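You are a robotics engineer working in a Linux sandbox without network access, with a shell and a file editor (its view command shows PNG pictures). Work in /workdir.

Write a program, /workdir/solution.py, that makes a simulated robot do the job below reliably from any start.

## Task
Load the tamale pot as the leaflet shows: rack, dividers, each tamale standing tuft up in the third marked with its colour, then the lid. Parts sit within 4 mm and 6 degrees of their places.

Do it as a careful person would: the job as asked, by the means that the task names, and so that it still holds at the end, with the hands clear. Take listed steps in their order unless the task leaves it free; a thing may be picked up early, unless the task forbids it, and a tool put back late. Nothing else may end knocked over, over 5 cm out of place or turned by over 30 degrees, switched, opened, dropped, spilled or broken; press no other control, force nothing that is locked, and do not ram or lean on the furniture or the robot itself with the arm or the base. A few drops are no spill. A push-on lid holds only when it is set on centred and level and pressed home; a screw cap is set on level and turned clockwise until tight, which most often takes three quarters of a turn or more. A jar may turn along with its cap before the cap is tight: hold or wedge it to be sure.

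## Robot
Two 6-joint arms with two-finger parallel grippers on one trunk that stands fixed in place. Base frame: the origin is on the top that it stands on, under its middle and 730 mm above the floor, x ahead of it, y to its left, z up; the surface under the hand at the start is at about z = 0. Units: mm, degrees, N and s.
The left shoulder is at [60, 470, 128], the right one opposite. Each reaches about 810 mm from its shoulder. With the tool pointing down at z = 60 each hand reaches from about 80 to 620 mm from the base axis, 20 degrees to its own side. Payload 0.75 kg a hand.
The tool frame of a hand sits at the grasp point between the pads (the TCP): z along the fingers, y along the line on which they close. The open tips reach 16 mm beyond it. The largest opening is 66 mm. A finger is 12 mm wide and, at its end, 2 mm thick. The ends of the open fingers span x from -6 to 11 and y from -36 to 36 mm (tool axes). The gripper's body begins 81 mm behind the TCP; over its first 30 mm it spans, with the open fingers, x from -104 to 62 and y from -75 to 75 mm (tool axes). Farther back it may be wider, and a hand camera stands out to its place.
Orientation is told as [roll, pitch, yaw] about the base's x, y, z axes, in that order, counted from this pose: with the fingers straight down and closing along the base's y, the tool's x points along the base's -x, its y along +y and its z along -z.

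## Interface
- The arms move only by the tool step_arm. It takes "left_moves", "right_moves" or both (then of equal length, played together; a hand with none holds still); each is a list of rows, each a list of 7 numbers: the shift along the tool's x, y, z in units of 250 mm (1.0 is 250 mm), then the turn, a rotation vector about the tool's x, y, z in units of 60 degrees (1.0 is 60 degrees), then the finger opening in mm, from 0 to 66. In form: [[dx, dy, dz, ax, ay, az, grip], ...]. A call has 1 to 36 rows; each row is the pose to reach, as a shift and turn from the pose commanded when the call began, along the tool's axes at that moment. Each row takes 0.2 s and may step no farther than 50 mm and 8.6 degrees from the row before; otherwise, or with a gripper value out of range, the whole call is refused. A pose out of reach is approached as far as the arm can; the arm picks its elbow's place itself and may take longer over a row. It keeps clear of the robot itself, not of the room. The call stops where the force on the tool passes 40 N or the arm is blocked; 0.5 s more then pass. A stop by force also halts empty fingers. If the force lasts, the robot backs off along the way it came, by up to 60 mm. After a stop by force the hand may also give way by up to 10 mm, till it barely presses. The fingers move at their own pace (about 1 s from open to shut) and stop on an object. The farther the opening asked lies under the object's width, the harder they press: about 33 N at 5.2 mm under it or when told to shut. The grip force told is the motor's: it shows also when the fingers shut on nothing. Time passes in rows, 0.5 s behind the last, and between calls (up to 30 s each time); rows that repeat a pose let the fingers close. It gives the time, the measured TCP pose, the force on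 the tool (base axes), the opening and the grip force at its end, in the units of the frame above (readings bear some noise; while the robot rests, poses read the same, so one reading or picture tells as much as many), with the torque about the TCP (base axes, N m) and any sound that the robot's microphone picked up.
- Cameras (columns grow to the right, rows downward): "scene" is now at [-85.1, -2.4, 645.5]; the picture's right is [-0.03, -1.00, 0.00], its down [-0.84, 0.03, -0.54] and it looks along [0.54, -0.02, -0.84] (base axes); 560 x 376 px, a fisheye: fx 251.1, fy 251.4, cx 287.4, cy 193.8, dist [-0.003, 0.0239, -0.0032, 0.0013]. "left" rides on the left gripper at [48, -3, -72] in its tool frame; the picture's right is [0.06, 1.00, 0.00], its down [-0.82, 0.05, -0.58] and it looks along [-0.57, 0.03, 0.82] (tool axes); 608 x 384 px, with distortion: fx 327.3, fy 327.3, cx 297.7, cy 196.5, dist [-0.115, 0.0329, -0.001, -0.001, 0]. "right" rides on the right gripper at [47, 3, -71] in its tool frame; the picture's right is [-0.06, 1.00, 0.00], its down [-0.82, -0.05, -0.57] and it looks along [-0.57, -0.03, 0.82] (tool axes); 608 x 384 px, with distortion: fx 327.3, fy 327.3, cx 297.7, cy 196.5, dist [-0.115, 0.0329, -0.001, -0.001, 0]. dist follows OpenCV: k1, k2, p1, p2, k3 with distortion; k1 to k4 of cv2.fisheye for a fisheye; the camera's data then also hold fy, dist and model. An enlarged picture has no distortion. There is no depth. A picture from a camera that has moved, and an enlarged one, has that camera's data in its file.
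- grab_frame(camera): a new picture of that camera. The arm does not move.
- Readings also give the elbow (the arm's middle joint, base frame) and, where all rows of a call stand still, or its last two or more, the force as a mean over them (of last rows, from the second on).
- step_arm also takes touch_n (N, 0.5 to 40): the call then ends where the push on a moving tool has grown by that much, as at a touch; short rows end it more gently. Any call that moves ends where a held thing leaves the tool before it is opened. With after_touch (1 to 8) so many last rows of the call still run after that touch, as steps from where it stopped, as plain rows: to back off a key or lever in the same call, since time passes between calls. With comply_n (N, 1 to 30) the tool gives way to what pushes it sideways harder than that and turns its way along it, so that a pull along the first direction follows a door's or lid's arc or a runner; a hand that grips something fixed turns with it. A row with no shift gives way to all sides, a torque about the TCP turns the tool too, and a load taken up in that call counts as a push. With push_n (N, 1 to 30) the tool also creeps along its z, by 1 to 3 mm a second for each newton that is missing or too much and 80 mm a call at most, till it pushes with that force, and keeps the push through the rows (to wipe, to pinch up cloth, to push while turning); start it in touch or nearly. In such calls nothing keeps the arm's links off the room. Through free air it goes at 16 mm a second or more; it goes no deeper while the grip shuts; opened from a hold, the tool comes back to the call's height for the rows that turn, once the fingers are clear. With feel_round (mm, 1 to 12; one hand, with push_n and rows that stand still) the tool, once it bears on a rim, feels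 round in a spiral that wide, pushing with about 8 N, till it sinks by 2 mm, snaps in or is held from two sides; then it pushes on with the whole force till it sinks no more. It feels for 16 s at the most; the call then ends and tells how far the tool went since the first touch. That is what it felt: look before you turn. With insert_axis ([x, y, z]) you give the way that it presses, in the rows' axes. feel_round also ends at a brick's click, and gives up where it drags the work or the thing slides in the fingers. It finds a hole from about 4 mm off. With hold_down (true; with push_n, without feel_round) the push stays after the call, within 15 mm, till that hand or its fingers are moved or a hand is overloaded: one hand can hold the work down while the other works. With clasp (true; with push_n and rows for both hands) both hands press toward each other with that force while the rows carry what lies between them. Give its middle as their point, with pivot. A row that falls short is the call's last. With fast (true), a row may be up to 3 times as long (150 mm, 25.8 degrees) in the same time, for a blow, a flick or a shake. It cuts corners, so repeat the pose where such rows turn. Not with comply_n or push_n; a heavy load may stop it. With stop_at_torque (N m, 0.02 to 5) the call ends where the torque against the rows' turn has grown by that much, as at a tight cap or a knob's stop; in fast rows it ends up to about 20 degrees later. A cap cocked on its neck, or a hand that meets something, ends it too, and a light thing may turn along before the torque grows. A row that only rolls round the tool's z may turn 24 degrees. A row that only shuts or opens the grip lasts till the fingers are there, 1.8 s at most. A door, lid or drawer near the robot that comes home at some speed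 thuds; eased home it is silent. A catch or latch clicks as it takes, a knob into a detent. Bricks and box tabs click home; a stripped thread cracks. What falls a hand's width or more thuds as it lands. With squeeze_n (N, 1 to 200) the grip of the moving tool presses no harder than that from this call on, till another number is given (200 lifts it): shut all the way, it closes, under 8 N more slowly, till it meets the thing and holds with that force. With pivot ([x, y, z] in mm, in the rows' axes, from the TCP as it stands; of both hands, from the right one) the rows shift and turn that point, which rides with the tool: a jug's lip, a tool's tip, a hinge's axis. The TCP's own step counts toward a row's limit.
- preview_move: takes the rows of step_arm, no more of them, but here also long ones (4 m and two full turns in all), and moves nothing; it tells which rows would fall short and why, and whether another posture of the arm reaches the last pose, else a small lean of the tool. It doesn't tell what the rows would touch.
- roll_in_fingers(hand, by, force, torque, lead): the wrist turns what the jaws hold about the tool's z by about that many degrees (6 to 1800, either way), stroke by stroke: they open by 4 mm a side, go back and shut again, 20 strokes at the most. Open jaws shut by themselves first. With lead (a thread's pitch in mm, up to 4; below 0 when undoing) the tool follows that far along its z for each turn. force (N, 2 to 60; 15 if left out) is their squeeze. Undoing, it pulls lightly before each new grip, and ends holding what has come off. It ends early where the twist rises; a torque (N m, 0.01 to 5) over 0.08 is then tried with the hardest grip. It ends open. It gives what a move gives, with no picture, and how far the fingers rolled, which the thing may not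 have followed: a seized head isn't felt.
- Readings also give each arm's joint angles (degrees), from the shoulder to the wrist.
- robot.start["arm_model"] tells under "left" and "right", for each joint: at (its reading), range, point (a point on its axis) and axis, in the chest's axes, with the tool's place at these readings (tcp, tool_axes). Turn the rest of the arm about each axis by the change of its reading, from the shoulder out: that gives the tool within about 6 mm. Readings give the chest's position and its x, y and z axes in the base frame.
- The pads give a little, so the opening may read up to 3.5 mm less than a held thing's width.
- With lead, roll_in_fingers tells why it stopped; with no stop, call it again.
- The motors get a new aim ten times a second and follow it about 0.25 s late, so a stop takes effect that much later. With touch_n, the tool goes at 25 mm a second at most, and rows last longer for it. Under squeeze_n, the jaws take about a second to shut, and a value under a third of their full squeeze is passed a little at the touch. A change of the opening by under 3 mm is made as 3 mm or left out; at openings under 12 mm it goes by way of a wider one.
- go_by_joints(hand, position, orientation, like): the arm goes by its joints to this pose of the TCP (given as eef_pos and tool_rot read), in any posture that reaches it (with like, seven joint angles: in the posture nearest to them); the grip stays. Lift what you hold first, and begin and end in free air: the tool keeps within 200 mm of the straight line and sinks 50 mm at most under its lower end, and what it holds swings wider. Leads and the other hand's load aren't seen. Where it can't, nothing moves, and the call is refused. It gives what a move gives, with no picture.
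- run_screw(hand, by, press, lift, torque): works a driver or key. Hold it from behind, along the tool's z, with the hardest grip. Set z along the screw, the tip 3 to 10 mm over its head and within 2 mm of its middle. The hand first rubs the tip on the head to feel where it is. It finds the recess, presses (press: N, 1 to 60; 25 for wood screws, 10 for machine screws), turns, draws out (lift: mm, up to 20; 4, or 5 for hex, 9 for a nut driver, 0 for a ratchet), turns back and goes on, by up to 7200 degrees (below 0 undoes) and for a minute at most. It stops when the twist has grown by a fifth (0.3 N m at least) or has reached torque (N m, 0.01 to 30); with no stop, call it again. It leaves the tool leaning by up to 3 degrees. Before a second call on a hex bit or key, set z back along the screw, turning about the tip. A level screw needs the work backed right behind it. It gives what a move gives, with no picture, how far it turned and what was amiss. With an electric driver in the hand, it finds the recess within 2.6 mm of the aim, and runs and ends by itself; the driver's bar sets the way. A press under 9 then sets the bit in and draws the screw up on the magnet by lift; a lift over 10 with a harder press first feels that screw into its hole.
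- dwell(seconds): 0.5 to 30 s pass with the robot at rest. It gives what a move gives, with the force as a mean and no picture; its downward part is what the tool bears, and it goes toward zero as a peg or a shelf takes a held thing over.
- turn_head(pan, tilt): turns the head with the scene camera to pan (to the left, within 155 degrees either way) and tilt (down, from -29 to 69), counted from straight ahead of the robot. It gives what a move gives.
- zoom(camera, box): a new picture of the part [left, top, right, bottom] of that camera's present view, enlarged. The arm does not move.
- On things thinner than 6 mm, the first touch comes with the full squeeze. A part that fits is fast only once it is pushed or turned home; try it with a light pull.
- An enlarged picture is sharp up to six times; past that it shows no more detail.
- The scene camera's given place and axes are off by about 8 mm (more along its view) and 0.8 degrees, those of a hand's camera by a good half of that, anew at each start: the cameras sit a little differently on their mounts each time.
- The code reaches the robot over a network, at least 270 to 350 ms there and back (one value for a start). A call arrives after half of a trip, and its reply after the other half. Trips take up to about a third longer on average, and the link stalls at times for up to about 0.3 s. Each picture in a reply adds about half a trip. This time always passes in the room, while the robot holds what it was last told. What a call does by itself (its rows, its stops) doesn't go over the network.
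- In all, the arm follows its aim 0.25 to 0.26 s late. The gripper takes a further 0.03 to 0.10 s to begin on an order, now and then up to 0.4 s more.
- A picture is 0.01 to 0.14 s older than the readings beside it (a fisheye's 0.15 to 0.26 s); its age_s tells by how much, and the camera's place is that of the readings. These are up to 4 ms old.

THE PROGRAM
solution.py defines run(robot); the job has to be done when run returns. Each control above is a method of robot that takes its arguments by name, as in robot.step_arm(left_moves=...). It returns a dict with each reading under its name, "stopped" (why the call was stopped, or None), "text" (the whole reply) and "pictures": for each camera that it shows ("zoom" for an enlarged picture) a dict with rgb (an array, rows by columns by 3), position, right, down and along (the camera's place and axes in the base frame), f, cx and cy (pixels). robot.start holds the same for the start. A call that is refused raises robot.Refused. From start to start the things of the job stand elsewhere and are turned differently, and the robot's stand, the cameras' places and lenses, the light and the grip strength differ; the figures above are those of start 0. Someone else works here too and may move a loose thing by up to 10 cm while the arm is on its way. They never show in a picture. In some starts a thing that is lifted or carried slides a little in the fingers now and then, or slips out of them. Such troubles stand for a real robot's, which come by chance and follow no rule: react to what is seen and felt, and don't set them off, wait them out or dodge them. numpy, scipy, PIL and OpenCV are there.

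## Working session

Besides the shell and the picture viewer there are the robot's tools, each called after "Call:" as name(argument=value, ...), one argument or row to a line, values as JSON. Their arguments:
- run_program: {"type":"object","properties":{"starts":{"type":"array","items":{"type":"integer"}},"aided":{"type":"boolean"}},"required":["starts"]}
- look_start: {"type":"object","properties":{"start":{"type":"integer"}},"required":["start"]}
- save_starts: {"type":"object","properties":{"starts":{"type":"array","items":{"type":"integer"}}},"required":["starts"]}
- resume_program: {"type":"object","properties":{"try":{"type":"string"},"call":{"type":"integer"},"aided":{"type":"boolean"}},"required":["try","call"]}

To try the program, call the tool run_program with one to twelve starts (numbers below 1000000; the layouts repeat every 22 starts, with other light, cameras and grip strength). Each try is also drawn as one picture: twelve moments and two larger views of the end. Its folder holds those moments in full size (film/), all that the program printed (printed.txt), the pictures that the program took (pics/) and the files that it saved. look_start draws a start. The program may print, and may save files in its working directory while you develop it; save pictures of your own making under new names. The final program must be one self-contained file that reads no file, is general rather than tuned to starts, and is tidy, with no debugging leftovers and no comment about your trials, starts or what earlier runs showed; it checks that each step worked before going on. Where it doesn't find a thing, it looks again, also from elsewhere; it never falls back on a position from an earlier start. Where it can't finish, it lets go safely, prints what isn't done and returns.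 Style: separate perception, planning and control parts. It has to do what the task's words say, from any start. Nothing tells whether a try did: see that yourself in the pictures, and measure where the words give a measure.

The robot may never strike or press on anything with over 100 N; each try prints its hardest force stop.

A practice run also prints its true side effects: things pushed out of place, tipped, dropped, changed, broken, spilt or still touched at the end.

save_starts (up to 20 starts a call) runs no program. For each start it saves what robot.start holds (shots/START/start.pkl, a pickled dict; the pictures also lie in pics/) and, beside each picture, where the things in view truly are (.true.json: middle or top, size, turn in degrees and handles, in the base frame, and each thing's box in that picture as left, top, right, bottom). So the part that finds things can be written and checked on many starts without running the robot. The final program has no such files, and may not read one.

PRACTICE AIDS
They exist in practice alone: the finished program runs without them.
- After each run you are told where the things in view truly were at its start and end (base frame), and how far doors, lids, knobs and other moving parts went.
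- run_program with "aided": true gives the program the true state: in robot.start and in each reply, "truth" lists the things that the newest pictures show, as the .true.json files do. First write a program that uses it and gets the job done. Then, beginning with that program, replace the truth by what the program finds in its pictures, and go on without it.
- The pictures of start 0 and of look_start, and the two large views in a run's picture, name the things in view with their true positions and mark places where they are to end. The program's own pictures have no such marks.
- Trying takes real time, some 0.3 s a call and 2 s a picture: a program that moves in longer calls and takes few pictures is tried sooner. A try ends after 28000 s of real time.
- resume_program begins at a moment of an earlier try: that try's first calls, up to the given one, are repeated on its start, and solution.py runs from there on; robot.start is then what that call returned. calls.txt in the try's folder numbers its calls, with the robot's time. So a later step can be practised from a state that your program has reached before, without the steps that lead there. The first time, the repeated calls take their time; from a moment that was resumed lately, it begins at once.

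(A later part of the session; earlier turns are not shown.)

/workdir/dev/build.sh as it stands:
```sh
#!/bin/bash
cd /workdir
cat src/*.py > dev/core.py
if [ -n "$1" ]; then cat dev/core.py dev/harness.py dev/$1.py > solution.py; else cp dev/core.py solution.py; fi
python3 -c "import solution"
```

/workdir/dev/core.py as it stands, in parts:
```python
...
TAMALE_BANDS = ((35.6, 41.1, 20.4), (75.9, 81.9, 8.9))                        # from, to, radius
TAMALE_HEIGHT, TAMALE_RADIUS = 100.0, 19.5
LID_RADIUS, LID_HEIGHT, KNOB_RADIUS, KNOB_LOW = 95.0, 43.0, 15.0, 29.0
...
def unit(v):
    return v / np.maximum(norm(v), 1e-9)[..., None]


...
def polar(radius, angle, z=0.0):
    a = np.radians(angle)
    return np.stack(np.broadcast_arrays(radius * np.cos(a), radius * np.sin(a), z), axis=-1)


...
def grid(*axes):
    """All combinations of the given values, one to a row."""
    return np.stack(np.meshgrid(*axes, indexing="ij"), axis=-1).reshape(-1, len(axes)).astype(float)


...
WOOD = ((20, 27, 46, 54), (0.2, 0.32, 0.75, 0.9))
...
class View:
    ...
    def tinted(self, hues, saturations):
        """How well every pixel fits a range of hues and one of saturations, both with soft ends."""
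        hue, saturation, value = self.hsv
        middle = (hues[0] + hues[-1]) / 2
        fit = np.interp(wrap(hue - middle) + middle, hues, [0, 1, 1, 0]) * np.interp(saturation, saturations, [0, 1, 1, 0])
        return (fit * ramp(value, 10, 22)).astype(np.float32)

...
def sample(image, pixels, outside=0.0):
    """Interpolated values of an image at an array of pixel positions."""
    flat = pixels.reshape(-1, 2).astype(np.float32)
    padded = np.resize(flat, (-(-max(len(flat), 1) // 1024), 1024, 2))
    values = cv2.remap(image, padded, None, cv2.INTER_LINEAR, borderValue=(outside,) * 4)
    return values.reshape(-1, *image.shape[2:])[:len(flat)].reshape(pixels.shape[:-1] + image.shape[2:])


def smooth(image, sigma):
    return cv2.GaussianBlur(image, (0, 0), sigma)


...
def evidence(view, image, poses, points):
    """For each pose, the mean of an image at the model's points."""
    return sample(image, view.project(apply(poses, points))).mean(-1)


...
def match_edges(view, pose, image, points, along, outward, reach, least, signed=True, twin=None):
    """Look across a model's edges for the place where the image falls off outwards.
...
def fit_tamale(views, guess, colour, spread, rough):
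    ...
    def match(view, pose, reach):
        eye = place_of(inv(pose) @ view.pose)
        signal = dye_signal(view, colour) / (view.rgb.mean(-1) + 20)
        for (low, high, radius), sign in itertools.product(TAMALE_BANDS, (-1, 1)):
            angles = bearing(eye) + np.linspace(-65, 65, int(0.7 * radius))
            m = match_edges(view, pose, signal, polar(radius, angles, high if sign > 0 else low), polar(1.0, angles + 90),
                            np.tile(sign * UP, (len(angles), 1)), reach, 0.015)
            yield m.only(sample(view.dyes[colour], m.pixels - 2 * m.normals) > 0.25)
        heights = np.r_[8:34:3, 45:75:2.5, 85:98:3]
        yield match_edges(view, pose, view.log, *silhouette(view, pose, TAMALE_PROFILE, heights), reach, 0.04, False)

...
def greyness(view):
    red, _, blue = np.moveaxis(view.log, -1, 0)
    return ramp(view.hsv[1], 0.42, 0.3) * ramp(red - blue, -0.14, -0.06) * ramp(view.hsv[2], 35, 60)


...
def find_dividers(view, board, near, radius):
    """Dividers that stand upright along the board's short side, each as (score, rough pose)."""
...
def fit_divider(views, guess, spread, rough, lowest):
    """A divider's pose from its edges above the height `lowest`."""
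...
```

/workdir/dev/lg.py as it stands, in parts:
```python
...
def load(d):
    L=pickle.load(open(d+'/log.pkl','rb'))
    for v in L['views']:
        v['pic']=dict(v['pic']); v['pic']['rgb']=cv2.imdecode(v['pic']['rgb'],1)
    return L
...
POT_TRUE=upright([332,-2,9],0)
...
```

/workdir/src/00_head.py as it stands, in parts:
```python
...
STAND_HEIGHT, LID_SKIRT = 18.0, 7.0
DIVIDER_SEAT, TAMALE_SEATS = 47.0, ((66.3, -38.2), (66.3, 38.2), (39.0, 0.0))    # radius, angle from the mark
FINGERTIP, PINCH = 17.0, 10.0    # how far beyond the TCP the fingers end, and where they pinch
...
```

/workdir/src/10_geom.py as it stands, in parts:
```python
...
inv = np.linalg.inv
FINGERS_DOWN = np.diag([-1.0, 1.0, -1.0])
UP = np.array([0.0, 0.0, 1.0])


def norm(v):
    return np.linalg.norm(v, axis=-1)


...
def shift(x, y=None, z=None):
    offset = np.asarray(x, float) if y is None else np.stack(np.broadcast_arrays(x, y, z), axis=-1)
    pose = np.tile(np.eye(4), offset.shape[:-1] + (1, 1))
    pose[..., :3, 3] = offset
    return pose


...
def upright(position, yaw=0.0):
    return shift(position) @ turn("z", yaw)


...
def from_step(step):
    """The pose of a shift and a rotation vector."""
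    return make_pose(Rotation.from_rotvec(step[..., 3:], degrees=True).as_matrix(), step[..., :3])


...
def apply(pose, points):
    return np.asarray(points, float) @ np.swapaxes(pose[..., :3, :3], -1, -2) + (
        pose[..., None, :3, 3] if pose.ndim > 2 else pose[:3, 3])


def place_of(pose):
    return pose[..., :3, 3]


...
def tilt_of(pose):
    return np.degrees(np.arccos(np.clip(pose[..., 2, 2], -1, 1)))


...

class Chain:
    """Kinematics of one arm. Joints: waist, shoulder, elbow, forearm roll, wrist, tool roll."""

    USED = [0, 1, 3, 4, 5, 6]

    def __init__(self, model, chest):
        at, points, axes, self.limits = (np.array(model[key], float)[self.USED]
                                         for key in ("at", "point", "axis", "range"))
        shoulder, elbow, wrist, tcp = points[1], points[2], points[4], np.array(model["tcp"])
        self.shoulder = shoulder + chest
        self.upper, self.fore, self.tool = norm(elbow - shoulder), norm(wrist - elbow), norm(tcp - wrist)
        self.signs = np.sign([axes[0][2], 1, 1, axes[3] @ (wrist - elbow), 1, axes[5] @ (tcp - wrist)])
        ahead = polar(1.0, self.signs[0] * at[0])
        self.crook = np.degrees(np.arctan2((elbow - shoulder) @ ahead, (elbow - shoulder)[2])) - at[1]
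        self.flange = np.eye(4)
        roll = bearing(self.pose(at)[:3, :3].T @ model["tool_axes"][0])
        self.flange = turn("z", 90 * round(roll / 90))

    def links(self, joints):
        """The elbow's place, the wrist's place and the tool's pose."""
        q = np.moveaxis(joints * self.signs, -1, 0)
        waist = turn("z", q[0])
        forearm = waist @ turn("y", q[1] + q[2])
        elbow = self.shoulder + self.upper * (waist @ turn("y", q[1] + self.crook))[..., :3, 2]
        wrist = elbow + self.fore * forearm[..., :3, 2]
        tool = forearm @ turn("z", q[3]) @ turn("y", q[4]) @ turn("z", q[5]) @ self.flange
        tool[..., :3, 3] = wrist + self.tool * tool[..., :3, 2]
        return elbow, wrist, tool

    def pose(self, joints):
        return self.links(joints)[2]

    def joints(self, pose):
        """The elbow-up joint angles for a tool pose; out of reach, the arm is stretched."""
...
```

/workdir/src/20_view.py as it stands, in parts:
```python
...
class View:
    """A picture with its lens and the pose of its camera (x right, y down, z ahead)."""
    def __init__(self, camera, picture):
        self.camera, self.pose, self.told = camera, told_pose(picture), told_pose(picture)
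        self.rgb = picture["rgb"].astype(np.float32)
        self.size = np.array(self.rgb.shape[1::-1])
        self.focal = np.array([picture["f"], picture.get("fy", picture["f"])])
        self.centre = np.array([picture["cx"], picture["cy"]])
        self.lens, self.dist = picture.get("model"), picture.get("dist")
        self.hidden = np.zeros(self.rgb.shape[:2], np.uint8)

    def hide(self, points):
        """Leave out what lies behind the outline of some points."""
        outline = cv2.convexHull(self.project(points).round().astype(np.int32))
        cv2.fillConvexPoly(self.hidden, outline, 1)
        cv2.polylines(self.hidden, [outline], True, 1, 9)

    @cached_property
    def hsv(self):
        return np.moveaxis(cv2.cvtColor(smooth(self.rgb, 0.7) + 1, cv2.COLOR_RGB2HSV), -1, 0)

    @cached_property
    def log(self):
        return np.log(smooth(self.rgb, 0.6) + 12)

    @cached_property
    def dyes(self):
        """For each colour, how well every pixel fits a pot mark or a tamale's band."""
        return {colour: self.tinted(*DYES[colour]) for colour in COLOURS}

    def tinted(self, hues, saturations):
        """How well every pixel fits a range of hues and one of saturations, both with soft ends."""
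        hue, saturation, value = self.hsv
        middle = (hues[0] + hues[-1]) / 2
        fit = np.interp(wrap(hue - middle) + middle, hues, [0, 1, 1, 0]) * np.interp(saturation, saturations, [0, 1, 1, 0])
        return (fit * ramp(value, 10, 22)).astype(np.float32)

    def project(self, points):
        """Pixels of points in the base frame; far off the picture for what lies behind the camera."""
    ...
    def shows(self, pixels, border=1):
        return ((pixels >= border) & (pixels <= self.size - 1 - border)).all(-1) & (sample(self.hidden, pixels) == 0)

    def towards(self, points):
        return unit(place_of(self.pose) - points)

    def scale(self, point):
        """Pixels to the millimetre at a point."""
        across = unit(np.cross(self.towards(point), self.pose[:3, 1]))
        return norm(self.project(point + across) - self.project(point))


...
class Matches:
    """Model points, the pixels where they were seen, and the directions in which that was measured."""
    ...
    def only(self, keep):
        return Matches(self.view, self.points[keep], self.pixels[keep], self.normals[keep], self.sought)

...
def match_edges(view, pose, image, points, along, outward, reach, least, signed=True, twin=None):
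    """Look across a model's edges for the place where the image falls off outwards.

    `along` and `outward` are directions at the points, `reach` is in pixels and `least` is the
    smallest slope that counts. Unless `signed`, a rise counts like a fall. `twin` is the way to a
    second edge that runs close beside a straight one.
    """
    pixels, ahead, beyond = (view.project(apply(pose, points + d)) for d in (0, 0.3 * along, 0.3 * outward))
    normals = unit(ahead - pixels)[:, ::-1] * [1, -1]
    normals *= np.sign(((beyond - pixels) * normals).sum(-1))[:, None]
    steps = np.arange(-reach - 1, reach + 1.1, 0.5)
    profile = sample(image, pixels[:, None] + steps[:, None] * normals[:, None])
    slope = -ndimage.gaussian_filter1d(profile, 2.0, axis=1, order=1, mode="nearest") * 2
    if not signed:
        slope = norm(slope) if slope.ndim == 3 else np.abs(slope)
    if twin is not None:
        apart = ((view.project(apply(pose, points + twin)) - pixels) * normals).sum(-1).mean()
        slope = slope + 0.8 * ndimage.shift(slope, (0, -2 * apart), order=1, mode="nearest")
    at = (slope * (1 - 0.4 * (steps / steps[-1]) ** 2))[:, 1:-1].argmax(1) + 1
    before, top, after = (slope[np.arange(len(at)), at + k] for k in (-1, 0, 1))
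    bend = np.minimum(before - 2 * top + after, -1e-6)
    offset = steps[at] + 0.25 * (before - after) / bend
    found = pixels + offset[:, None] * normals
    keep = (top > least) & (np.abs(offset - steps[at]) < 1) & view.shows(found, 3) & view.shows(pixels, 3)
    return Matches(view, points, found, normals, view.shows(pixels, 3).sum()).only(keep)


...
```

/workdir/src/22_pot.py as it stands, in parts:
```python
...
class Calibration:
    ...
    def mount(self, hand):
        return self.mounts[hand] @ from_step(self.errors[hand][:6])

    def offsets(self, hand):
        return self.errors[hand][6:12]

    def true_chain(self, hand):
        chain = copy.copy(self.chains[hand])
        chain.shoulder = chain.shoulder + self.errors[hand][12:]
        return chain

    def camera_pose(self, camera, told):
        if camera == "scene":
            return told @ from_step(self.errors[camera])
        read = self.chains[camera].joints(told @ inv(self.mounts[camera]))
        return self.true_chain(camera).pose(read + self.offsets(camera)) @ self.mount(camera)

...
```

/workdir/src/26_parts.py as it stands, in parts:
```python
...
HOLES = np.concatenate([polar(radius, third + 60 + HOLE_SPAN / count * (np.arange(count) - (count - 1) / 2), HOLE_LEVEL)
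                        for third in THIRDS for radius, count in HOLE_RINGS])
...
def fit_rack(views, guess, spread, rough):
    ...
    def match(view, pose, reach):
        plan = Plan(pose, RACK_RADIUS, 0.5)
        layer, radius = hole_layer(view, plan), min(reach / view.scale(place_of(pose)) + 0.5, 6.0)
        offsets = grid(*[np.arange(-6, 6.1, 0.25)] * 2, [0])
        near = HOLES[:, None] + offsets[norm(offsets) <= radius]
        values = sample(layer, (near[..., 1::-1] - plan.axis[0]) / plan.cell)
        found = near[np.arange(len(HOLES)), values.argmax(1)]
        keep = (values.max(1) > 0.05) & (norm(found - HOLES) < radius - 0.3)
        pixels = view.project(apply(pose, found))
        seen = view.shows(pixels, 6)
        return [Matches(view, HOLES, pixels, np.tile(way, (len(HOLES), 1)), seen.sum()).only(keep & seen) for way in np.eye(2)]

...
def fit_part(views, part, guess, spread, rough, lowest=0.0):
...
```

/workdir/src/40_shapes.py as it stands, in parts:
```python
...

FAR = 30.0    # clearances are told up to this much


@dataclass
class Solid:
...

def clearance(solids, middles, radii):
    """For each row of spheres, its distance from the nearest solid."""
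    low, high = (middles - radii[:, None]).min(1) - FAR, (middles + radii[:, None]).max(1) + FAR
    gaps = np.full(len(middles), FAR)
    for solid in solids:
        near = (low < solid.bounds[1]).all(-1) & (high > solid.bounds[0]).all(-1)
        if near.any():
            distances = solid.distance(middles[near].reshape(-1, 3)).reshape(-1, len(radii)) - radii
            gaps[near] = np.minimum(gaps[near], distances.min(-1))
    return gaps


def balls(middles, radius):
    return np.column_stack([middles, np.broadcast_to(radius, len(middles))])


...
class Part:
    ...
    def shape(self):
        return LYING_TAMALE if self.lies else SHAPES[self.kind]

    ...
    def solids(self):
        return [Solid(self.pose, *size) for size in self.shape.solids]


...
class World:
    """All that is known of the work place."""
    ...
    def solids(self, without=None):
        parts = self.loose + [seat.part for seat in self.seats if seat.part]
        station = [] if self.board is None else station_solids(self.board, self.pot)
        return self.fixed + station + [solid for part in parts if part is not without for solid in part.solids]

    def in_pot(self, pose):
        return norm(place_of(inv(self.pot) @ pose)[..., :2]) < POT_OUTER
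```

```bash
cd /workdir && export OMP_NUM_THREADS=1 && python3 - <<'E'
import re
def sub(f,a,b,n=1):
    s=open(f).read(); assert a in s,(f,a); open(f,'w').write(s.replace(a,b,n))
# move Solid/clearance to geometry
s=open('src/40_shapes.py').read()
i=s.index('FAR = 30.0'); j=s.index('def balls(')
block=s[i:j]; open('src/40_shapes.py','w').write(s[:i]+s[j:])
sub('src/10_geom.py','class Chain:',block.replace('FAR = 30.0    # clearances are told up to this much\n\n\n','')+'class Chain:')
sub('src/10_geom.py','UP = np.array([0.0, 0.0, 1.0])\n','UP = np.array([0.0, 0.0, 1.0])\nFAR = 30.0    # clearances are told up to this much\n')
sub('src/10_geom.py','''        self.shoulder = shoulder + chest
''','''        self.shoulder = self.read_shoulder = shoulder + chest
        self.offsets = np.zeros(6)
''')
sub('src/10_geom.py','''    def links(self, joints):''','''    def corrected(self, offsets, displacement):
        """The true arm, whose joints and shoulder differ from their readings by so much."""
        chain = copy.copy(self)
        chain.offsets, chain.shoulder, chain.limits = offsets, self.shoulder + displacement, self.limits + offsets[:, None]
        return chain

    def as_read(self, joints):
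        """The tool pose that the robot tells at these true joint angles."""
        return shift(self.read_shoulder - self.shoulder) @ self.pose(joints - self.offsets)

    def links(self, joints):''')
sub('src/22_pot.py','''    def offsets(self, hand):
        return self.errors[hand][6:12]

    def true_chain(self, hand):
        chain = copy.copy(self.chains[hand])
        chain.shoulder = chain.shoulder + self.errors[hand][12:]
        return chain
''','''    def true_chain(self, hand):
        return self.chains[hand].corrected(self.errors[hand][6:12], self.errors[hand][12:])
''')
sub('src/22_pot.py','''        read = self.chains[camera].joints(told @ inv(self.mounts[camera]))
        return self.true_chain(camera).pose(read + self.offsets(camera)) @ self.mount(camera)''','''        read, chain = self.chains[camera].joints(told @ inv(self.mounts[camera])), self.true_chain(camera)
        return chain.pose(read + chain.offsets) @ self.mount(camera)''')
sub('src/20_view.py','''        self.hidden = np.zeros(self.rgb.shape[:2], np.uint8)
''','''        self.hidden, self.screens = np.zeros(self.rgb.shape[:2], np.uint8), []
''')
sub('src/20_view.py','''    def towards(self, points):''','''    def sees(self, points):
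        """Whether points lie in the picture and none of the screening solids stands before them."""
        seen = self.shows(self.project(points), 3)
        if self.screens and seen.any():
            steps = np.arange(2.0, min(norm(points - place_of(self.pose)).min(), 130.0), 3.0)
            rays = points[seen, None] + steps[:, None] * self.towards(points[seen])[:, None]
            seen[seen] = clearance(self.screens, rays, np.zeros(len(steps)), 1.0) >= 1.0
        return seen

    def towards(self, points):''')
sub('src/20_view.py','''    keep = (top > least) & (np.abs(offset - steps[at]) < 1) & view.shows(found, 3) & view.shows(pixels, 3)
    return Matches(view, points, found, normals, view.shows(pixels, 3).sum()).only(keep)''','''    seen = view.sees(apply(pose, points))
    keep = (top > least) & (np.abs(offset - steps[at]) < 1) & view.shows(found, 3) & seen
    return Matches(view, points, found, normals, seen.sum()).only(keep)''')
sub('src/10_geom.py','''def clearance(solids, middles, radii):
    """For each row of spheres, its distance from the nearest solid."""
    low, high = (middles - radii[:, None]).min(1) - FAR, (middles + radii[:, None]).max(1) + FAR
    gaps = np.full(len(middles), FAR)''','''def clearance(solids, middles, radii, far=30.0):
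    """For each row of spheres, its distance from the nearest solid, told up to `far`."""
    low, high = (middles - radii[:, None]).min(1) - far, (middles + radii[:, None]).max(1) + far
    gaps = np.full(len(middles), far)''')
sub('src/10_geom.py','FAR = 30.0    # clearances are told up to this much\n','')
sub('src/26_parts.py','''        seen = view.shows(pixels, 6)
''','''        seen = view.shows(pixels, 6) & view.sees(apply(pose, HOLES + 4 * UP))
''')
sub('src/00_head.py','((66.3, -38.2), (66.3, 38.2), (39.0, 0.0))','((66.3, -37.0), (66.3, 37.0), (39.5, 0.0))')
E
dev/build.sh none
cat > dev/l2.py <<'E'
from lg import *
def load2(d):
    L=pickle.load(open(d+'/log.pkl','rb'))
    for k in ('cal','worlds'):
        if k in L: L[k]=pickle.loads(L[k])
    return L
def view(L,i):
    v=L['views'][i]; p=dict(v['pic']); p['rgb']=cv2.imdecode(p['rgb'],1)[...,::-1]
    w=View(v['camera'],p); w.pose=v.get('pose',w.told)
    if 'hidden' in v: w.hidden=cv2.imdecode(v['hidden'],0)
    w.truth=v['truth']; w.n=v['n']; return w
MID=dict(rack=54,divider=49,tamale=50,lid=21.5)
def centre_true(f,pose): return apply(POT_TRUE@inv(f['pot'])@pose,[0,0,MID[f['kind']]])
def nearest(truth,kind,colour,c):
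    T=[t for t in truth or [] if t['name'].endswith(kind) and (colour or '') in t['name']]
    return min(T,key=lambda t:norm(c-t['centre'])) if T else None
E
cat > dev/t28.py <<'E'
from l2 import *
rng=np.random.default_rng(0); ims=[]
for d in sorted(glob.glob('../runs/012_start[12457]')):
    L=load2(d); seated=[]; puts=[f for f in L['fits'] if f['caller']=='put']
    for k,f in enumerate(puts):
        w=World([],f['pot'],None,upright([337,-2,0])); w.loose=list(seated); part=Part(f['kind'],f['guess'],f['colour'])
        if not w.in_pot(f['guess']): continue
        if f['kind']=='tamale':
            v=view(L,f['views'][0]); v.screens=w.solids(); out=''
            for g in (np.eye(4),from_step(np.r_[rng.normal(0,3,2),0,rng.normal(0,2,2),0])):
                r=fit_part([v],part,f['guess']@g,[3,3,1.5,3,3,.1],6); c=centre_true(f,r.pose); t=nearest(v.truth,'tamale',f['colour'],c)
                out+=' | %d %.2f %s t%.1f/%s'%(r.support,r.share,(c-t['centre']).round(1),tilt_of(r.pose),t['tilt'])
            if k+1<len(puts) and puts[k+1]['kind']=='tamale' and w.in_pot(puts[k+1]['guess']):
                n=puts[k+1]; v.screens=w.solids()+part.solids; r=fit_part([v],Part('tamale',n['guess'],n['colour']),n['guess'],[3,3,1.5,3,3,.1],6); out+=' || empty %d %.2f'%(r.support,r.share)
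            print(d[-6:],f['colour'],out)
            if d[-1]=='2': ims.append(v.rgb.astype(np.uint8))
        seated.append(part)
cv2.imwrite('/tmp/m.png',np.vstack([np.hstack([cv2.resize(i,None,fx=.75,fy=.75) for i in ims[r*3:r*3+3]]) for r in range(3)])[...,::-1])
E
cd dev && time python3 t28.py
```

```text
start1 pink  | 36 0.75 [-1.   1.7 -2.5] t1.9/0 | 36 0.75 [-1.   1.6 -2.6] t2.4/0 || empty 0 0.00
start1 pink  | 36 0.78 [-0.1  1.9  0.6] t1.1/0 | 37 0.80 [-0.1  2.2  0.6] t1.4/0
start1 pink  | 45 0.63 [ 0.3  1.1 -1.1] t1.6/0 | 44 0.62 [ 0.3  1.1 -1. ] t1.6/0 || empty 0 0.00
start1 red  | 38 0.83 [-0.2  0.1 -1.3] t1.7/0 | 40 0.87 [-1.9  0.6 -0.7] t3.2/0 || empty 0 0.00
start1 red  | 22 0.85 [-1.1 -1.3 -0.5] t3.2/0 | 22 0.88 [-1.3 -1.8 -0.5] t4.0/0 || empty 8 0.24
start1 red  | 28 0.85 [-0.1  0.3 -1.6] t1.3/0 | 28 0.85 [-0.2  0.2 -1.5] t1.3/0 || empty 0 0.00
start1 green  | 29 0.81 [ 0.2 -0.4 -2.5] t1.0/0 | 29 0.81 [ 0.3 -0.1 -2.9] t0.5/0
start2 pink  | 39 0.83 [ 0.4 -1.3 -2.2] t3.6/0 | 39 0.83 [ 0.4 -1.7 -2. ] t3.8/0 || empty 0 0.00
start2 pink  | 39 0.65 [-0.6  1.6 -0.1] t0.1/0 | 39 0.65 [-0.6  1.6 -0.1] t0.0/0 || empty 8 0.73
start2 pink  | 47 0.72 [ 0.1  0.2 -1.9] t0.6/0 | 47 0.72 [ 0.3  0.3 -2.5] t1.0/0 || empty 0 0.00
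start2 red  | 24 0.92 [-0.8 -1.6 -0.1] t1.7/0 | 24 0.86 [-1.9 -2.6 -0.3] t4.4/0 || empty 0 0.00
start2 red  | 13 0.72 [-0.1 -0.7 -1.4] t0.9/0 | 4 0.14 [ 8.3 -2.9 -2.2] t6.1/0 || empty 10 0.31
start2 red  | 33 0.89 [ 0.2  0.3 -1.9] t0.1/0 | 31 0.84 [ 0.9  1.3 -2.7] t1.1/0 || empty 0 0.00
start2 green  | 31 0.78 [-0.  -2.  -1.5] t4.1/0 | 31 0.78 [-0.1 -2.1 -1.4] t4.3/0 || empty 8 0.14
start2 green  | 37 0.74 [ 0.4  0.1 -0.8] t0.6/0 | 40 0.74 [ 1.7  0.5 -1. ] t1.7/0 || empty 7 0.64
start2 green  | 49 0.74 [0.6 0.6 0. ] t1.0/0 | 47 0.72 [0.6 0.7 0. ] t0.9/0
start4 pink  | 36 0.78 [-0.4 -0.9 -0.6] t1.7/0 | 33 0.72 [-0.3 -1.1 -0.7] t2.5/0 || empty 0 0.00
start4 pink  | 29 0.81 [-0.3 -0.1 -1.4] t2.2/0 | 18 0.45 [ 9.2  1.5 -0.5] t1.2/0
start7 pink  | 37 0.80 [-0.  -0.6 -1.1] t0.3/0 | 30 0.65 [-0.2  0.2 -1.3] t1.0/0 || empty 0 0.00
start7 pink  | 31 0.67 [-0.3 -0.7 -0.7] t1.1/0 | 29 0.64 [-0.3 -0.5 -1. ] t1.8/0
real	0m4.390s
user	0m4.276s
sys	0m0.105s
```

View /tmp/m.png

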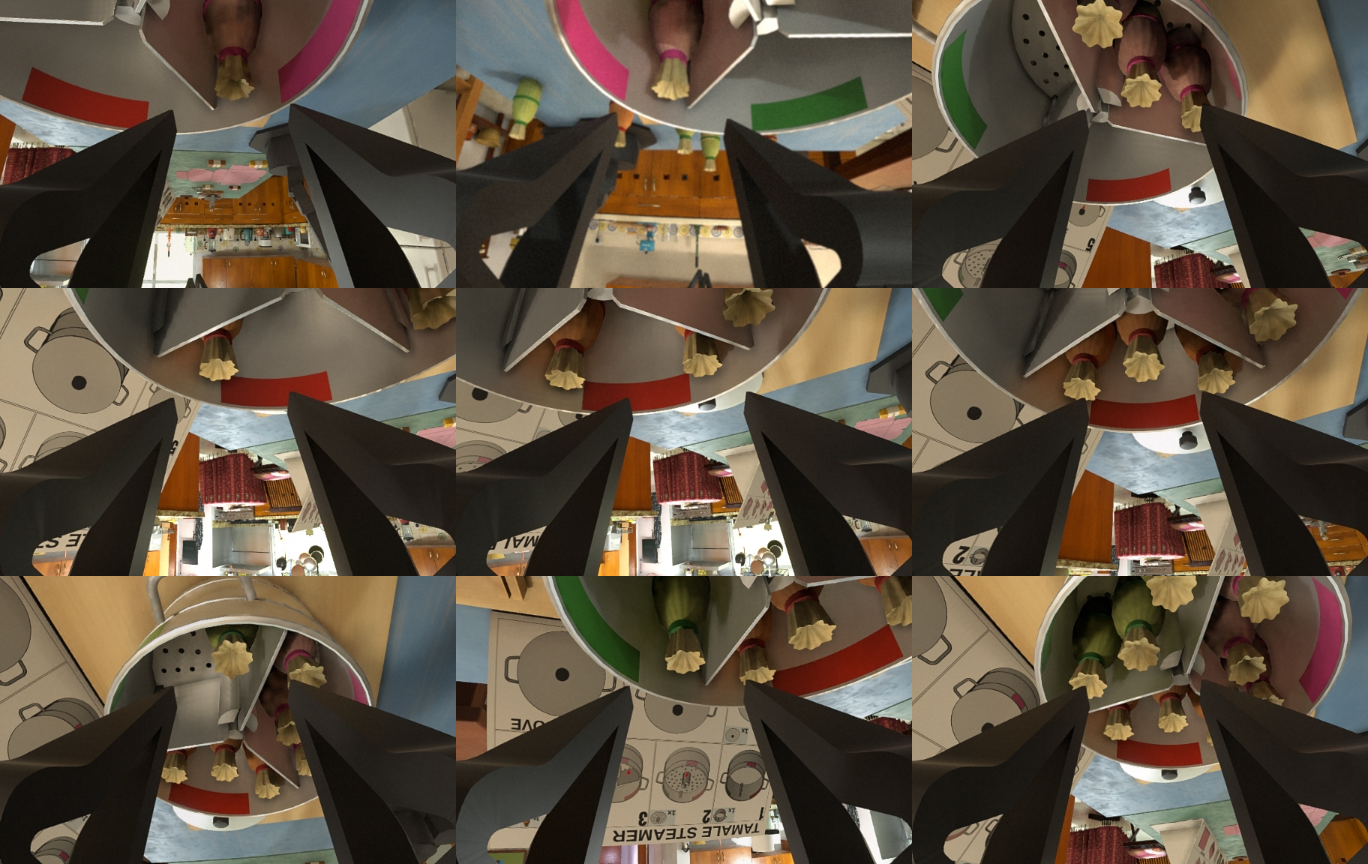

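```bash
cd /workdir && export OMP_NUM_THREADS=1 && python3 - <<'E'
def sub(f,a,b,n=1):
    s=open(f).read(); assert a in s,(f,a); open(f,'w').write(s.replace(a,b,n))
sub('src/24_tamale.py','''        heights = np.r_[8:34:3''','''        if unit(eye - TAMALE_HEIGHT * UP)[2] > 0.3 and TUFT_TOP:
            angles, straw = np.arange(0, 360, 15.0), smooth(view.rgb @ np.float32([0.7, 0.7, -0.8]), 1.0)
            m = match_edges(view, pose, straw, polar(TUFT_TOP[0], angles, TUFT_TOP[1]), polar(1.0, angles + 90), polar(1.0, angles), reach, 2.0)
            yield m.only(sample(view.tinted(*STRAW), m.pixels - 3 * m.normals) > 0.4)
        heights = np.r_[8:34:3''')
sub('src/20_view.py','WOOD = ','STRAW = ((26, 33, 56, 66), (0.15, 0.25, 0.65, 0.8))\nWOOD = ')
sub('src/00_head.py','TAMALE_HEIGHT, TAMALE_RADIUS = 100.0, 19.5','TAMALE_HEIGHT, TAMALE_RADIUS, TUFT_TOP = 100.0, 19.5, (10.5, 99.5)')
E
dev/build.sh none
cat > dev/t29.py <<'E'
from l2 import *
import core
rng=np.random.default_rng(0); cases=[]
for d in sorted(glob.glob('../runs/012_start[12457]')):
    L=load2(d); seated=[]
    for k,f in enumerate(L['fits']):
        w=World([],f['pot'],None,upright([337,-2,0])); w.loose=list(seated); part=Part(f['kind'],f['guess'],f['colour'])
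        if f['caller']=='put' and w.in_pot(f['guess']): seated.append(part)
        if f['kind']!='tamale': continue
        vs=[view(L,i) for i in f['views']]
        for v in vs: v.screens=w.solids()
        t=nearest(vs[-1].truth,'tamale',f['colour'],centre_true(f,f['pose']))
        if t is None or norm(centre_true(f,f['pose'])-t['centre'])>12 or t['tilt']>45: continue
        cases.append((f['caller'],vs,part,f,t,from_step(np.r_[rng.normal(0,2,2),0,0,0,0])))
        if f['caller']=='measure_load': cases.append(('hand only',vs[1:],part,f,t,np.eye(4)))
for top in (None,(10.5,99.5),(10.5,98),(11.3,99),(9.7,99)):
    core.TUFT_TOP=top; R={}
    for name,vs,part,f,t,g in cases:
        r=fit_part(vs,part,f['guess']@g,[3,3,1.5,3,3,.1] if name=='put' else f['spread'],6)
        R.setdefault(name,[]).append([*(centre_true(f,r.pose)-t['centre']),tilt_of(r.pose)-t['tilt'],r.support,r.share])
    print(top)
    for name,a in R.items(): a=np.array(a); print('  %-12s'%name,len(a),'mean',a.mean(0),'sd',a.std(0)[:4],'max',np.abs(a).max(0)[:4],'min',a.min(0)[4:])
E
cd dev && time python3 t29.py
```

```text
None
  take         40 mean [ 0.32 -0.02 -0.93  0.39 48.12  0.76] sd [1.51 1.3  2.04 0.24] max [3.22 3.4  4.5  1.11] min [34.    0.56]
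  measure_load 21 mean [ 0.39  0.13 -1.    0.34 96.76  0.64] sd [0.71 0.37 0.66 0.86] max [1.66 1.02 2.56 3.36] min [70.    0.47]
  hand only    21 mean [ 0.82  1.49 -3.5   0.81 45.24  0.73] sd [1.39 1.63 1.83 1.18] max [3.01 4.34 6.33 3.71] min [21.    0.48]
  put          21 mean [ 0.11 -0.24 -1.1   1.5  35.86  0.75] sd [1.75 1.85 1.08 1.  ] max [7.54 6.12 3.37 3.87] min [5.   0.21]
(10.5, 99.5)
  take         40 mean [ 0.03 -0.24  0.12  0.41 53.85  0.61] sd [1.66 1.4  1.79 0.23] max [3.55 3.71 5.02 0.91] min [38.    0.45]
  measure_load 21 mean [ 0.35  0.12 -0.87  0.45 99.9   0.54] sd [0.68 0.39 0.7  0.92] max [1.55 1.   2.57 3.44] min [72.    0.42]
  hand only    21 mean [ 0.79  1.46 -3.34  0.93 44.9   0.65] sd [1.36 1.67 1.95 1.15] max [3.01 4.34 6.33 3.72] min [22.    0.35]
  put          21 mean [-0.21  0.06 -0.28  1.18 45.67  0.65] sd [0.6  1.48 1.31 0.7 ] max [1.92 3.72 3.37 2.61] min [27.    0.56]
(10.5, 98)
  take         40 mean [ 0.2  -0.15  0.42  0.46 48.9   0.54] sd [1.82 1.48 2.25 0.2 ] max [4.37 4.11 7.8  0.97] min [28.    0.33]
  measure_load 21 mean [ 0.44  0.12 -1.01  0.68 97.95  0.53] sd [0.63 0.41 0.67 1.2 ] max [1.51 1.03 2.52 4.45] min [70.    0.41]
  hand only    21 mean [ 0.82  1.53 -3.49  1.15 45.19  0.66] sd [1.4  1.6  1.81 1.1 ] max [3.01 4.34 6.35 3.71] min [25.   0.4]
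  put          21 mean [ 0.08 -0.2  -0.62  2.12 42.38  0.6 ] sd [1.74 1.88 1.27 0.82] max [7.17 4.78 3.37 3.57] min [9.  0.2]
(11.3, 99)
  take         40 mean [ 0.06 -0.26  0.28  0.45 52.38  0.59] sd [1.72 1.35 1.67 0.22] max [3.62 3.59 4.83 1.1 ] min [33.    0.38]
  measure_load 21 mean [ 0.43  0.13 -0.98  0.56 98.62  0.54] sd [0.63 0.4  0.69 1.14] max [1.56 1.01 2.5  4.13] min [71.    0.42]
  hand only    21 mean [ 0.85  1.49 -3.49  0.99 44.95  0.67] sd [1.4  1.66 1.93 1.16] max [3.01 4.34 6.33 3.71] min [23.    0.43]
  put          21 mean [ 0.12 -0.39 -0.47  1.67 46.33  0.66] sd [1.55 2.13 1.32 0.77] max [6.4  7.34 3.37 3.28] min [10.    0.23]
(9.7, 99)
  take         40 mean [ 0.27 -0.09 -0.21  0.41 52.58  0.59] sd [1.71 1.35 2.18 0.23] max [4.15 3.64 7.11 1.08] min [37.    0.45]
  measure_load 21 mean [ 0.34  0.11 -0.89  0.51 99.05  0.53] sd [0.69 0.38 0.72 0.99] max [1.56 1.   2.54 3.4 ] min [68.    0.42]
  hand only    21 mean [ 0.86  1.39 -3.46  0.99 45.33  0.66] sd [1.45 1.82 1.9  1.14] max [3.17 4.34 6.31 3.72] min [25.    0.45]
  put          21 mean [-0.2   0.1  -0.65  1.03 42.33  0.6 ] sd [0.59 1.34 1.49 0.63] max [1.92 3.14 3.37 3.01] min [18.    0.42]
real	1m7.500s
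user	1m2.339s
sys	0m5.163s
```

```bash
cd /workdir && export OMP_NUM_THREADS=1 && python3 - <<'E'
def sub(f,a,b,n=1):
    s=open(f).read(); assert a in s,(f,a); open(f,'w').write(s.replace(a,b,n))
sub('src/24_tamale.py','''            angles, straw = np.arange(0, 360, 15.0), smooth(view.rgb @ np.float32([0.7, 0.7, -0.8]), 1.0)
            m = match_edges(view, pose, straw, polar(TUFT_TOP[0], angles, TUFT_TOP[1]), polar(1.0, angles + 90), polar(1.0, angles), reach, 2.0)
            yield m.only(sample(view.tinted(*STRAW), m.pixels - 3 * m.normals) > 0.4)
''','''            angles, blur = np.arange(0, 360, 20.0), BLUR * view.scale(apply(pose, TAMALE_HEIGHT * UP))
            m = match_edges(view, pose, smooth(view.rgb @ np.float32([0.7, 0.7, -0.8]), blur), polar(TUFT_TOP[0], angles, TUFT_TOP[1]),
                            polar(1.0, angles + 90), polar(1.0, angles), reach + blur, 4 / (blur + 1))
            yield m.only(sample(view.straw, m.pixels - 2 * blur * m.normals) > 0.4)
''')
sub('src/20_view.py','''    def tinted(self, hues''','''    @cached_property
    def straw(self):
        return self.tinted(*STRAW)

    def tinted(self, hues''')
E
dev/build.sh none; cd dev; sed -i 's/^for top in .*/for top,core.BLUR in (((10.5,99.5),1.2),((10.5,100.5),1.2),((10.0,100),1.8),((11,100),1.8)):/; s/    print(top)/    print(top,core.BLUR)/' t29.py; python3 t29.py | grep -v "hand only"
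```

```text
(10.5, 99.5) 1.2
  take         40 mean [ 0.17 -0.12 -0.26  0.42 51.73  0.63] sd [1.66 1.33 1.98 0.23] max [3.71 3.67 5.18 0.94] min [37.    0.47]
  measure_load 21 mean [ 0.35  0.1  -0.92  0.41 98.1   0.56] sd [0.67 0.39 0.64 0.9 ] max [1.54 0.95 2.52 3.51] min [71.    0.44]
  put          21 mean [-0.22  0.1  -0.43  1.16 43.86  0.68] sd [0.65 1.63 1.42 0.77] max [1.92 3.31 3.37 3.05] min [23.    0.57]
(10.5, 100.5) 1.2
  take         40 mean [ 0.14 -0.17 -0.42  0.39 54.3   0.66] sd [1.61 1.26 1.86 0.24] max [3.4  3.58 4.52 1.12] min [38.    0.47]
  measure_load 21 mean [  0.34   0.11  -0.92   0.32 100.76   0.57] sd [0.7  0.36 0.64 0.87] max [1.64 0.96 2.51 3.32] min [72.    0.46]
  put          21 mean [-0.14  0.1  -0.57  1.01 45.57  0.71] sd [0.61 1.34 1.18 0.62] max [1.92 3.4  3.37 2.37] min [27.    0.61]
(10.0, 100) 1.8
  take         40 mean [ 0.24 -0.1  -0.49  0.42 52.17  0.63] sd [1.6  1.32 2.04 0.23] max [3.74 3.68 4.77 1.09] min [40.    0.46]
  measure_load 21 mean [  0.35   0.13  -0.94   0.38 100.38   0.57] sd [0.73 0.38 0.66 0.93] max [1.66 1.02 2.55 3.26] min [72.    0.46]
  put          21 mean [-0.13 -0.09 -0.54  1.47 41.62  0.64] sd [0.76 1.5  1.31 1.02] max [2.02 4.01 3.37 3.95] min [26.    0.52]
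(11, 100) 1.8
  take         40 mean [ 0.1  -0.18 -0.18  0.43 54.45  0.66] sd [1.6  1.33 1.83 0.21] max [3.38 3.61 4.85 0.86] min [38.    0.46]
  measure_load 21 mean [  0.36   0.13  -0.94   0.41 100.52   0.57] sd [0.69 0.38 0.64 0.95] max [1.57 0.97 2.52 3.38] min [75.    0.48]
  put          21 mean [-0.17  0.04 -0.55  1.1  49.14  0.77] sd [0.65 1.5  1.18 0.6 ] max [1.92 3.56 3.37 2.29] min [29.    0.58]
```

```bash
cd /workdir && export OMP_NUM_THREADS=1 && python3 - <<'E'
def sub(f,a,b,n=1):
    s=open(f).read(); assert a in s,(f,a); open(f,'w').write(s.replace(a,b,n))
sub('src/24_tamale.py','BLUR *','1.5 *'); sub('src/24_tamale.py',' and TUFT_TOP:',':')
sub('src/00_head.py','(10.5, 99.5)','(10.8, 100.3)')
E
dev/build.sh none; cd dev; cat > t30.py <<'E'
from l2 import *
middles = grid([90, 290, 490], [-390, -130, 130, 390], [40])
for d in sorted(glob.glob('../runs/012_start*')):
    L=load2(d); n,w=L['worlds'][0]; board=w['board']; pot=w['pot']
    idx=[i for i,v in enumerate(L['views']) if v['kind']=='zoom' and n-18<v['n']<=n][:12]; out=[]
    for i,m in zip(idx,middles):
        v=view(L,i); g=greyness(v)
        for s,p in find_dividers(v,board,m,190):
            if s<0.55: continue
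            f=fit_divider([v],p,[4,4,.3,2,.3,1],4,STAND_HEIGHT); c=place_of(POT_TRUE@inv(pot)@f.pose)
            face=evidence(v,g,f.pose,grid(np.linspace(-34,34,8),[0],np.linspace(30,90,7)))
            wood=evidence(v,v.tinted(*WOOD),f.pose,grid(np.linspace(-25,25,6),[-14,-8,8,14],[18]))
            ok=abs(c[0]-447)<8 and min(abs(c[1]+y) for y in (170,240,310))<6
            if norm((c-[332,-2,0])[:2])>110: out.append('%s s%.2f f%.2f g%.2f w%.2f%s'%('T' if ok else 'F',s,f.share,face,wood,'' if ok else str(c[:2].round())))
    print(d[-6:],'; '.join(sorted(out,reverse=True)))
E
python3 t30.py
```

```text
start0 T s0.97 f0.98 g0.58 w1.00; T s0.97 f0.98 g0.57 w1.00; T s0.95 f0.93 g0.59 w1.00; T s0.95 f0.91 g0.61 w1.00; T s0.94 f0.98 g0.61 w1.00; T s0.94 f0.91 g0.59 w1.00; T s0.94 f0.87 g0.60 w1.00; T s0.93 f0.98 g0.56 w1.00; T s0.87 f0.87 g0.71 w0.98; T s0.87 f0.85 g0.69 w0.99; F s0.59 f0.78 g0.00 w0.67[ 261. -238.]; F s0.56 f0.72 g0.00 w0.44[ 273. -249.]
start1 T s0.98 f0.96 g0.31 w1.00; T s0.96 f0.98 g0.36 w1.00; T s0.96 f0.98 g0.30 w1.00; T s0.95 f0.98 g0.31 w1.00; T s0.95 f0.96 g0.30 w1.00; T s0.94 f0.98 g0.36 w0.99; T s0.94 f0.94 g0.35 w0.99; T s0.93 f0.96 g0.36 w0.99; T s0.87 f0.89 g0.26 w1.00; T s0.85 f0.87 g0.28 w1.00
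start2 T s0.98 f0.98 g0.57 w1.00; T s0.98 f0.98 g0.52 w1.00; T s0.97 f1.00 g0.56 w1.00; T s0.97 f0.96 g0.58 w1.00; T s0.96 f1.00 g0.57 w1.00; T s0.96 f0.98 g0.55 w1.00; T s0.96 f0.98 g0.52 w1.00; T s0.95 f0.98 g0.52 w1.00; T s0.87 f0.91 g0.75 w0.93; T s0.85 f0.87 g0.75 w0.95; F s0.66 f0.72 g0.00 w0.84[ 360. -208.]; F s0.63 f0.63 g0.00 w0.84[ 357. -204.]; F s0.61 f0.70 g0.00 w1.00[ 355. -145.]; F s0.58 f0.61 g0.00 w1.00[ 352. -146.]; F s0.57 f0.74 g0.01 w0.76[ 334. -230.]; F s0.56 f0.70 g0.00 w0.50[ 356. -203.]; F s0.55 f0.69 g0.00 w0.86[ 358. -203.]
start4 T s0.96 f1.00 g0.51 w1.00; T s0.96 f0.98 g0.50 w0.99; T s0.96 f0.87 g0.52 w1.00; T s0.94 f1.00 g0.51 w0.99; T s0.94 f0.98 g0.48 w0.99; T s0.94 f0.98 g0.47 w0.98; T s0.93 f0.98 g0.47 w0.99; T s0.92 f0.98 g0.47 w0.99; T s0.82 f0.85 g0.65 w0.98; T s0.80 f0.85 g0.65 w0.98; F s0.70 f0.63 g0.01 w0.87[ 365. -144.]; F s0.62 f0.69 g0.27 w0.24[271. 322.]; F s0.61 f0.54 g0.00 w1.00[ 229. -332.]; F s0.60 f0.54 g0.04 w0.94[ 352. -141.]; F s0.57 f0.67 g0.00 w1.00[ 352. -234.]; F s0.55 f0.59 g0.00 w1.00[ 229. -327.]; F s0.55 f0.56 g0.01 w0.61[ 312. -275.]
start5 T s0.96 f0.98 g0.54 w1.00; T s0.96 f0.98 g0.54 w1.00; T s0.95 f0.98 g0.54 w1.00; T s0.95 f0.94 g0.63 w1.00; T s0.94 f1.00 g0.63 w1.00; T s0.94 f1.00 g0.62 w1.00; T s0.94 f0.98 g0.63 w1.00; T s0.94 f0.98 g0.57 w1.00; F s0.80 f0.65 g0.01 w0.87[ 370. -146.]; F s0.77 f0.57 g0.02 w0.86[ 375. -148.]
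start7 T s1.00 f1.00 g0.54 w1.00; T s1.00 f0.98 g0.46 w1.00; T s0.99 f0.98 g0.53 w0.99; T s0.98 f0.98 g0.45 w1.00; T s0.98 f0.93 g0.54 w0.99; T s0.97 f0.98 g0.46 w1.00; T s0.96 f0.98 g0.54 w1.00; T s0.96 f0.96 g0.47 w1.00; T s0.88 f0.87 g0.58 w1.00; T s0.87 f0.91 g0.58 w1.00; F s0.61 f0.50 g0.00 w0.75[ 368. -205.]; F s0.59 f0.50 g0.00 w0.76[ 368. -206.]; F s0.57 f0.70 g0.01 w0.49[ 325. -289.]; F s0.57 f0.68 g0.00 w0.31[ 373. -207.]; F s0.57 f0.63 g0.00 w0.80[ 376. -211.]; F s0.55 f0.59 g0.02 w0.49[ 324. -288.]
```

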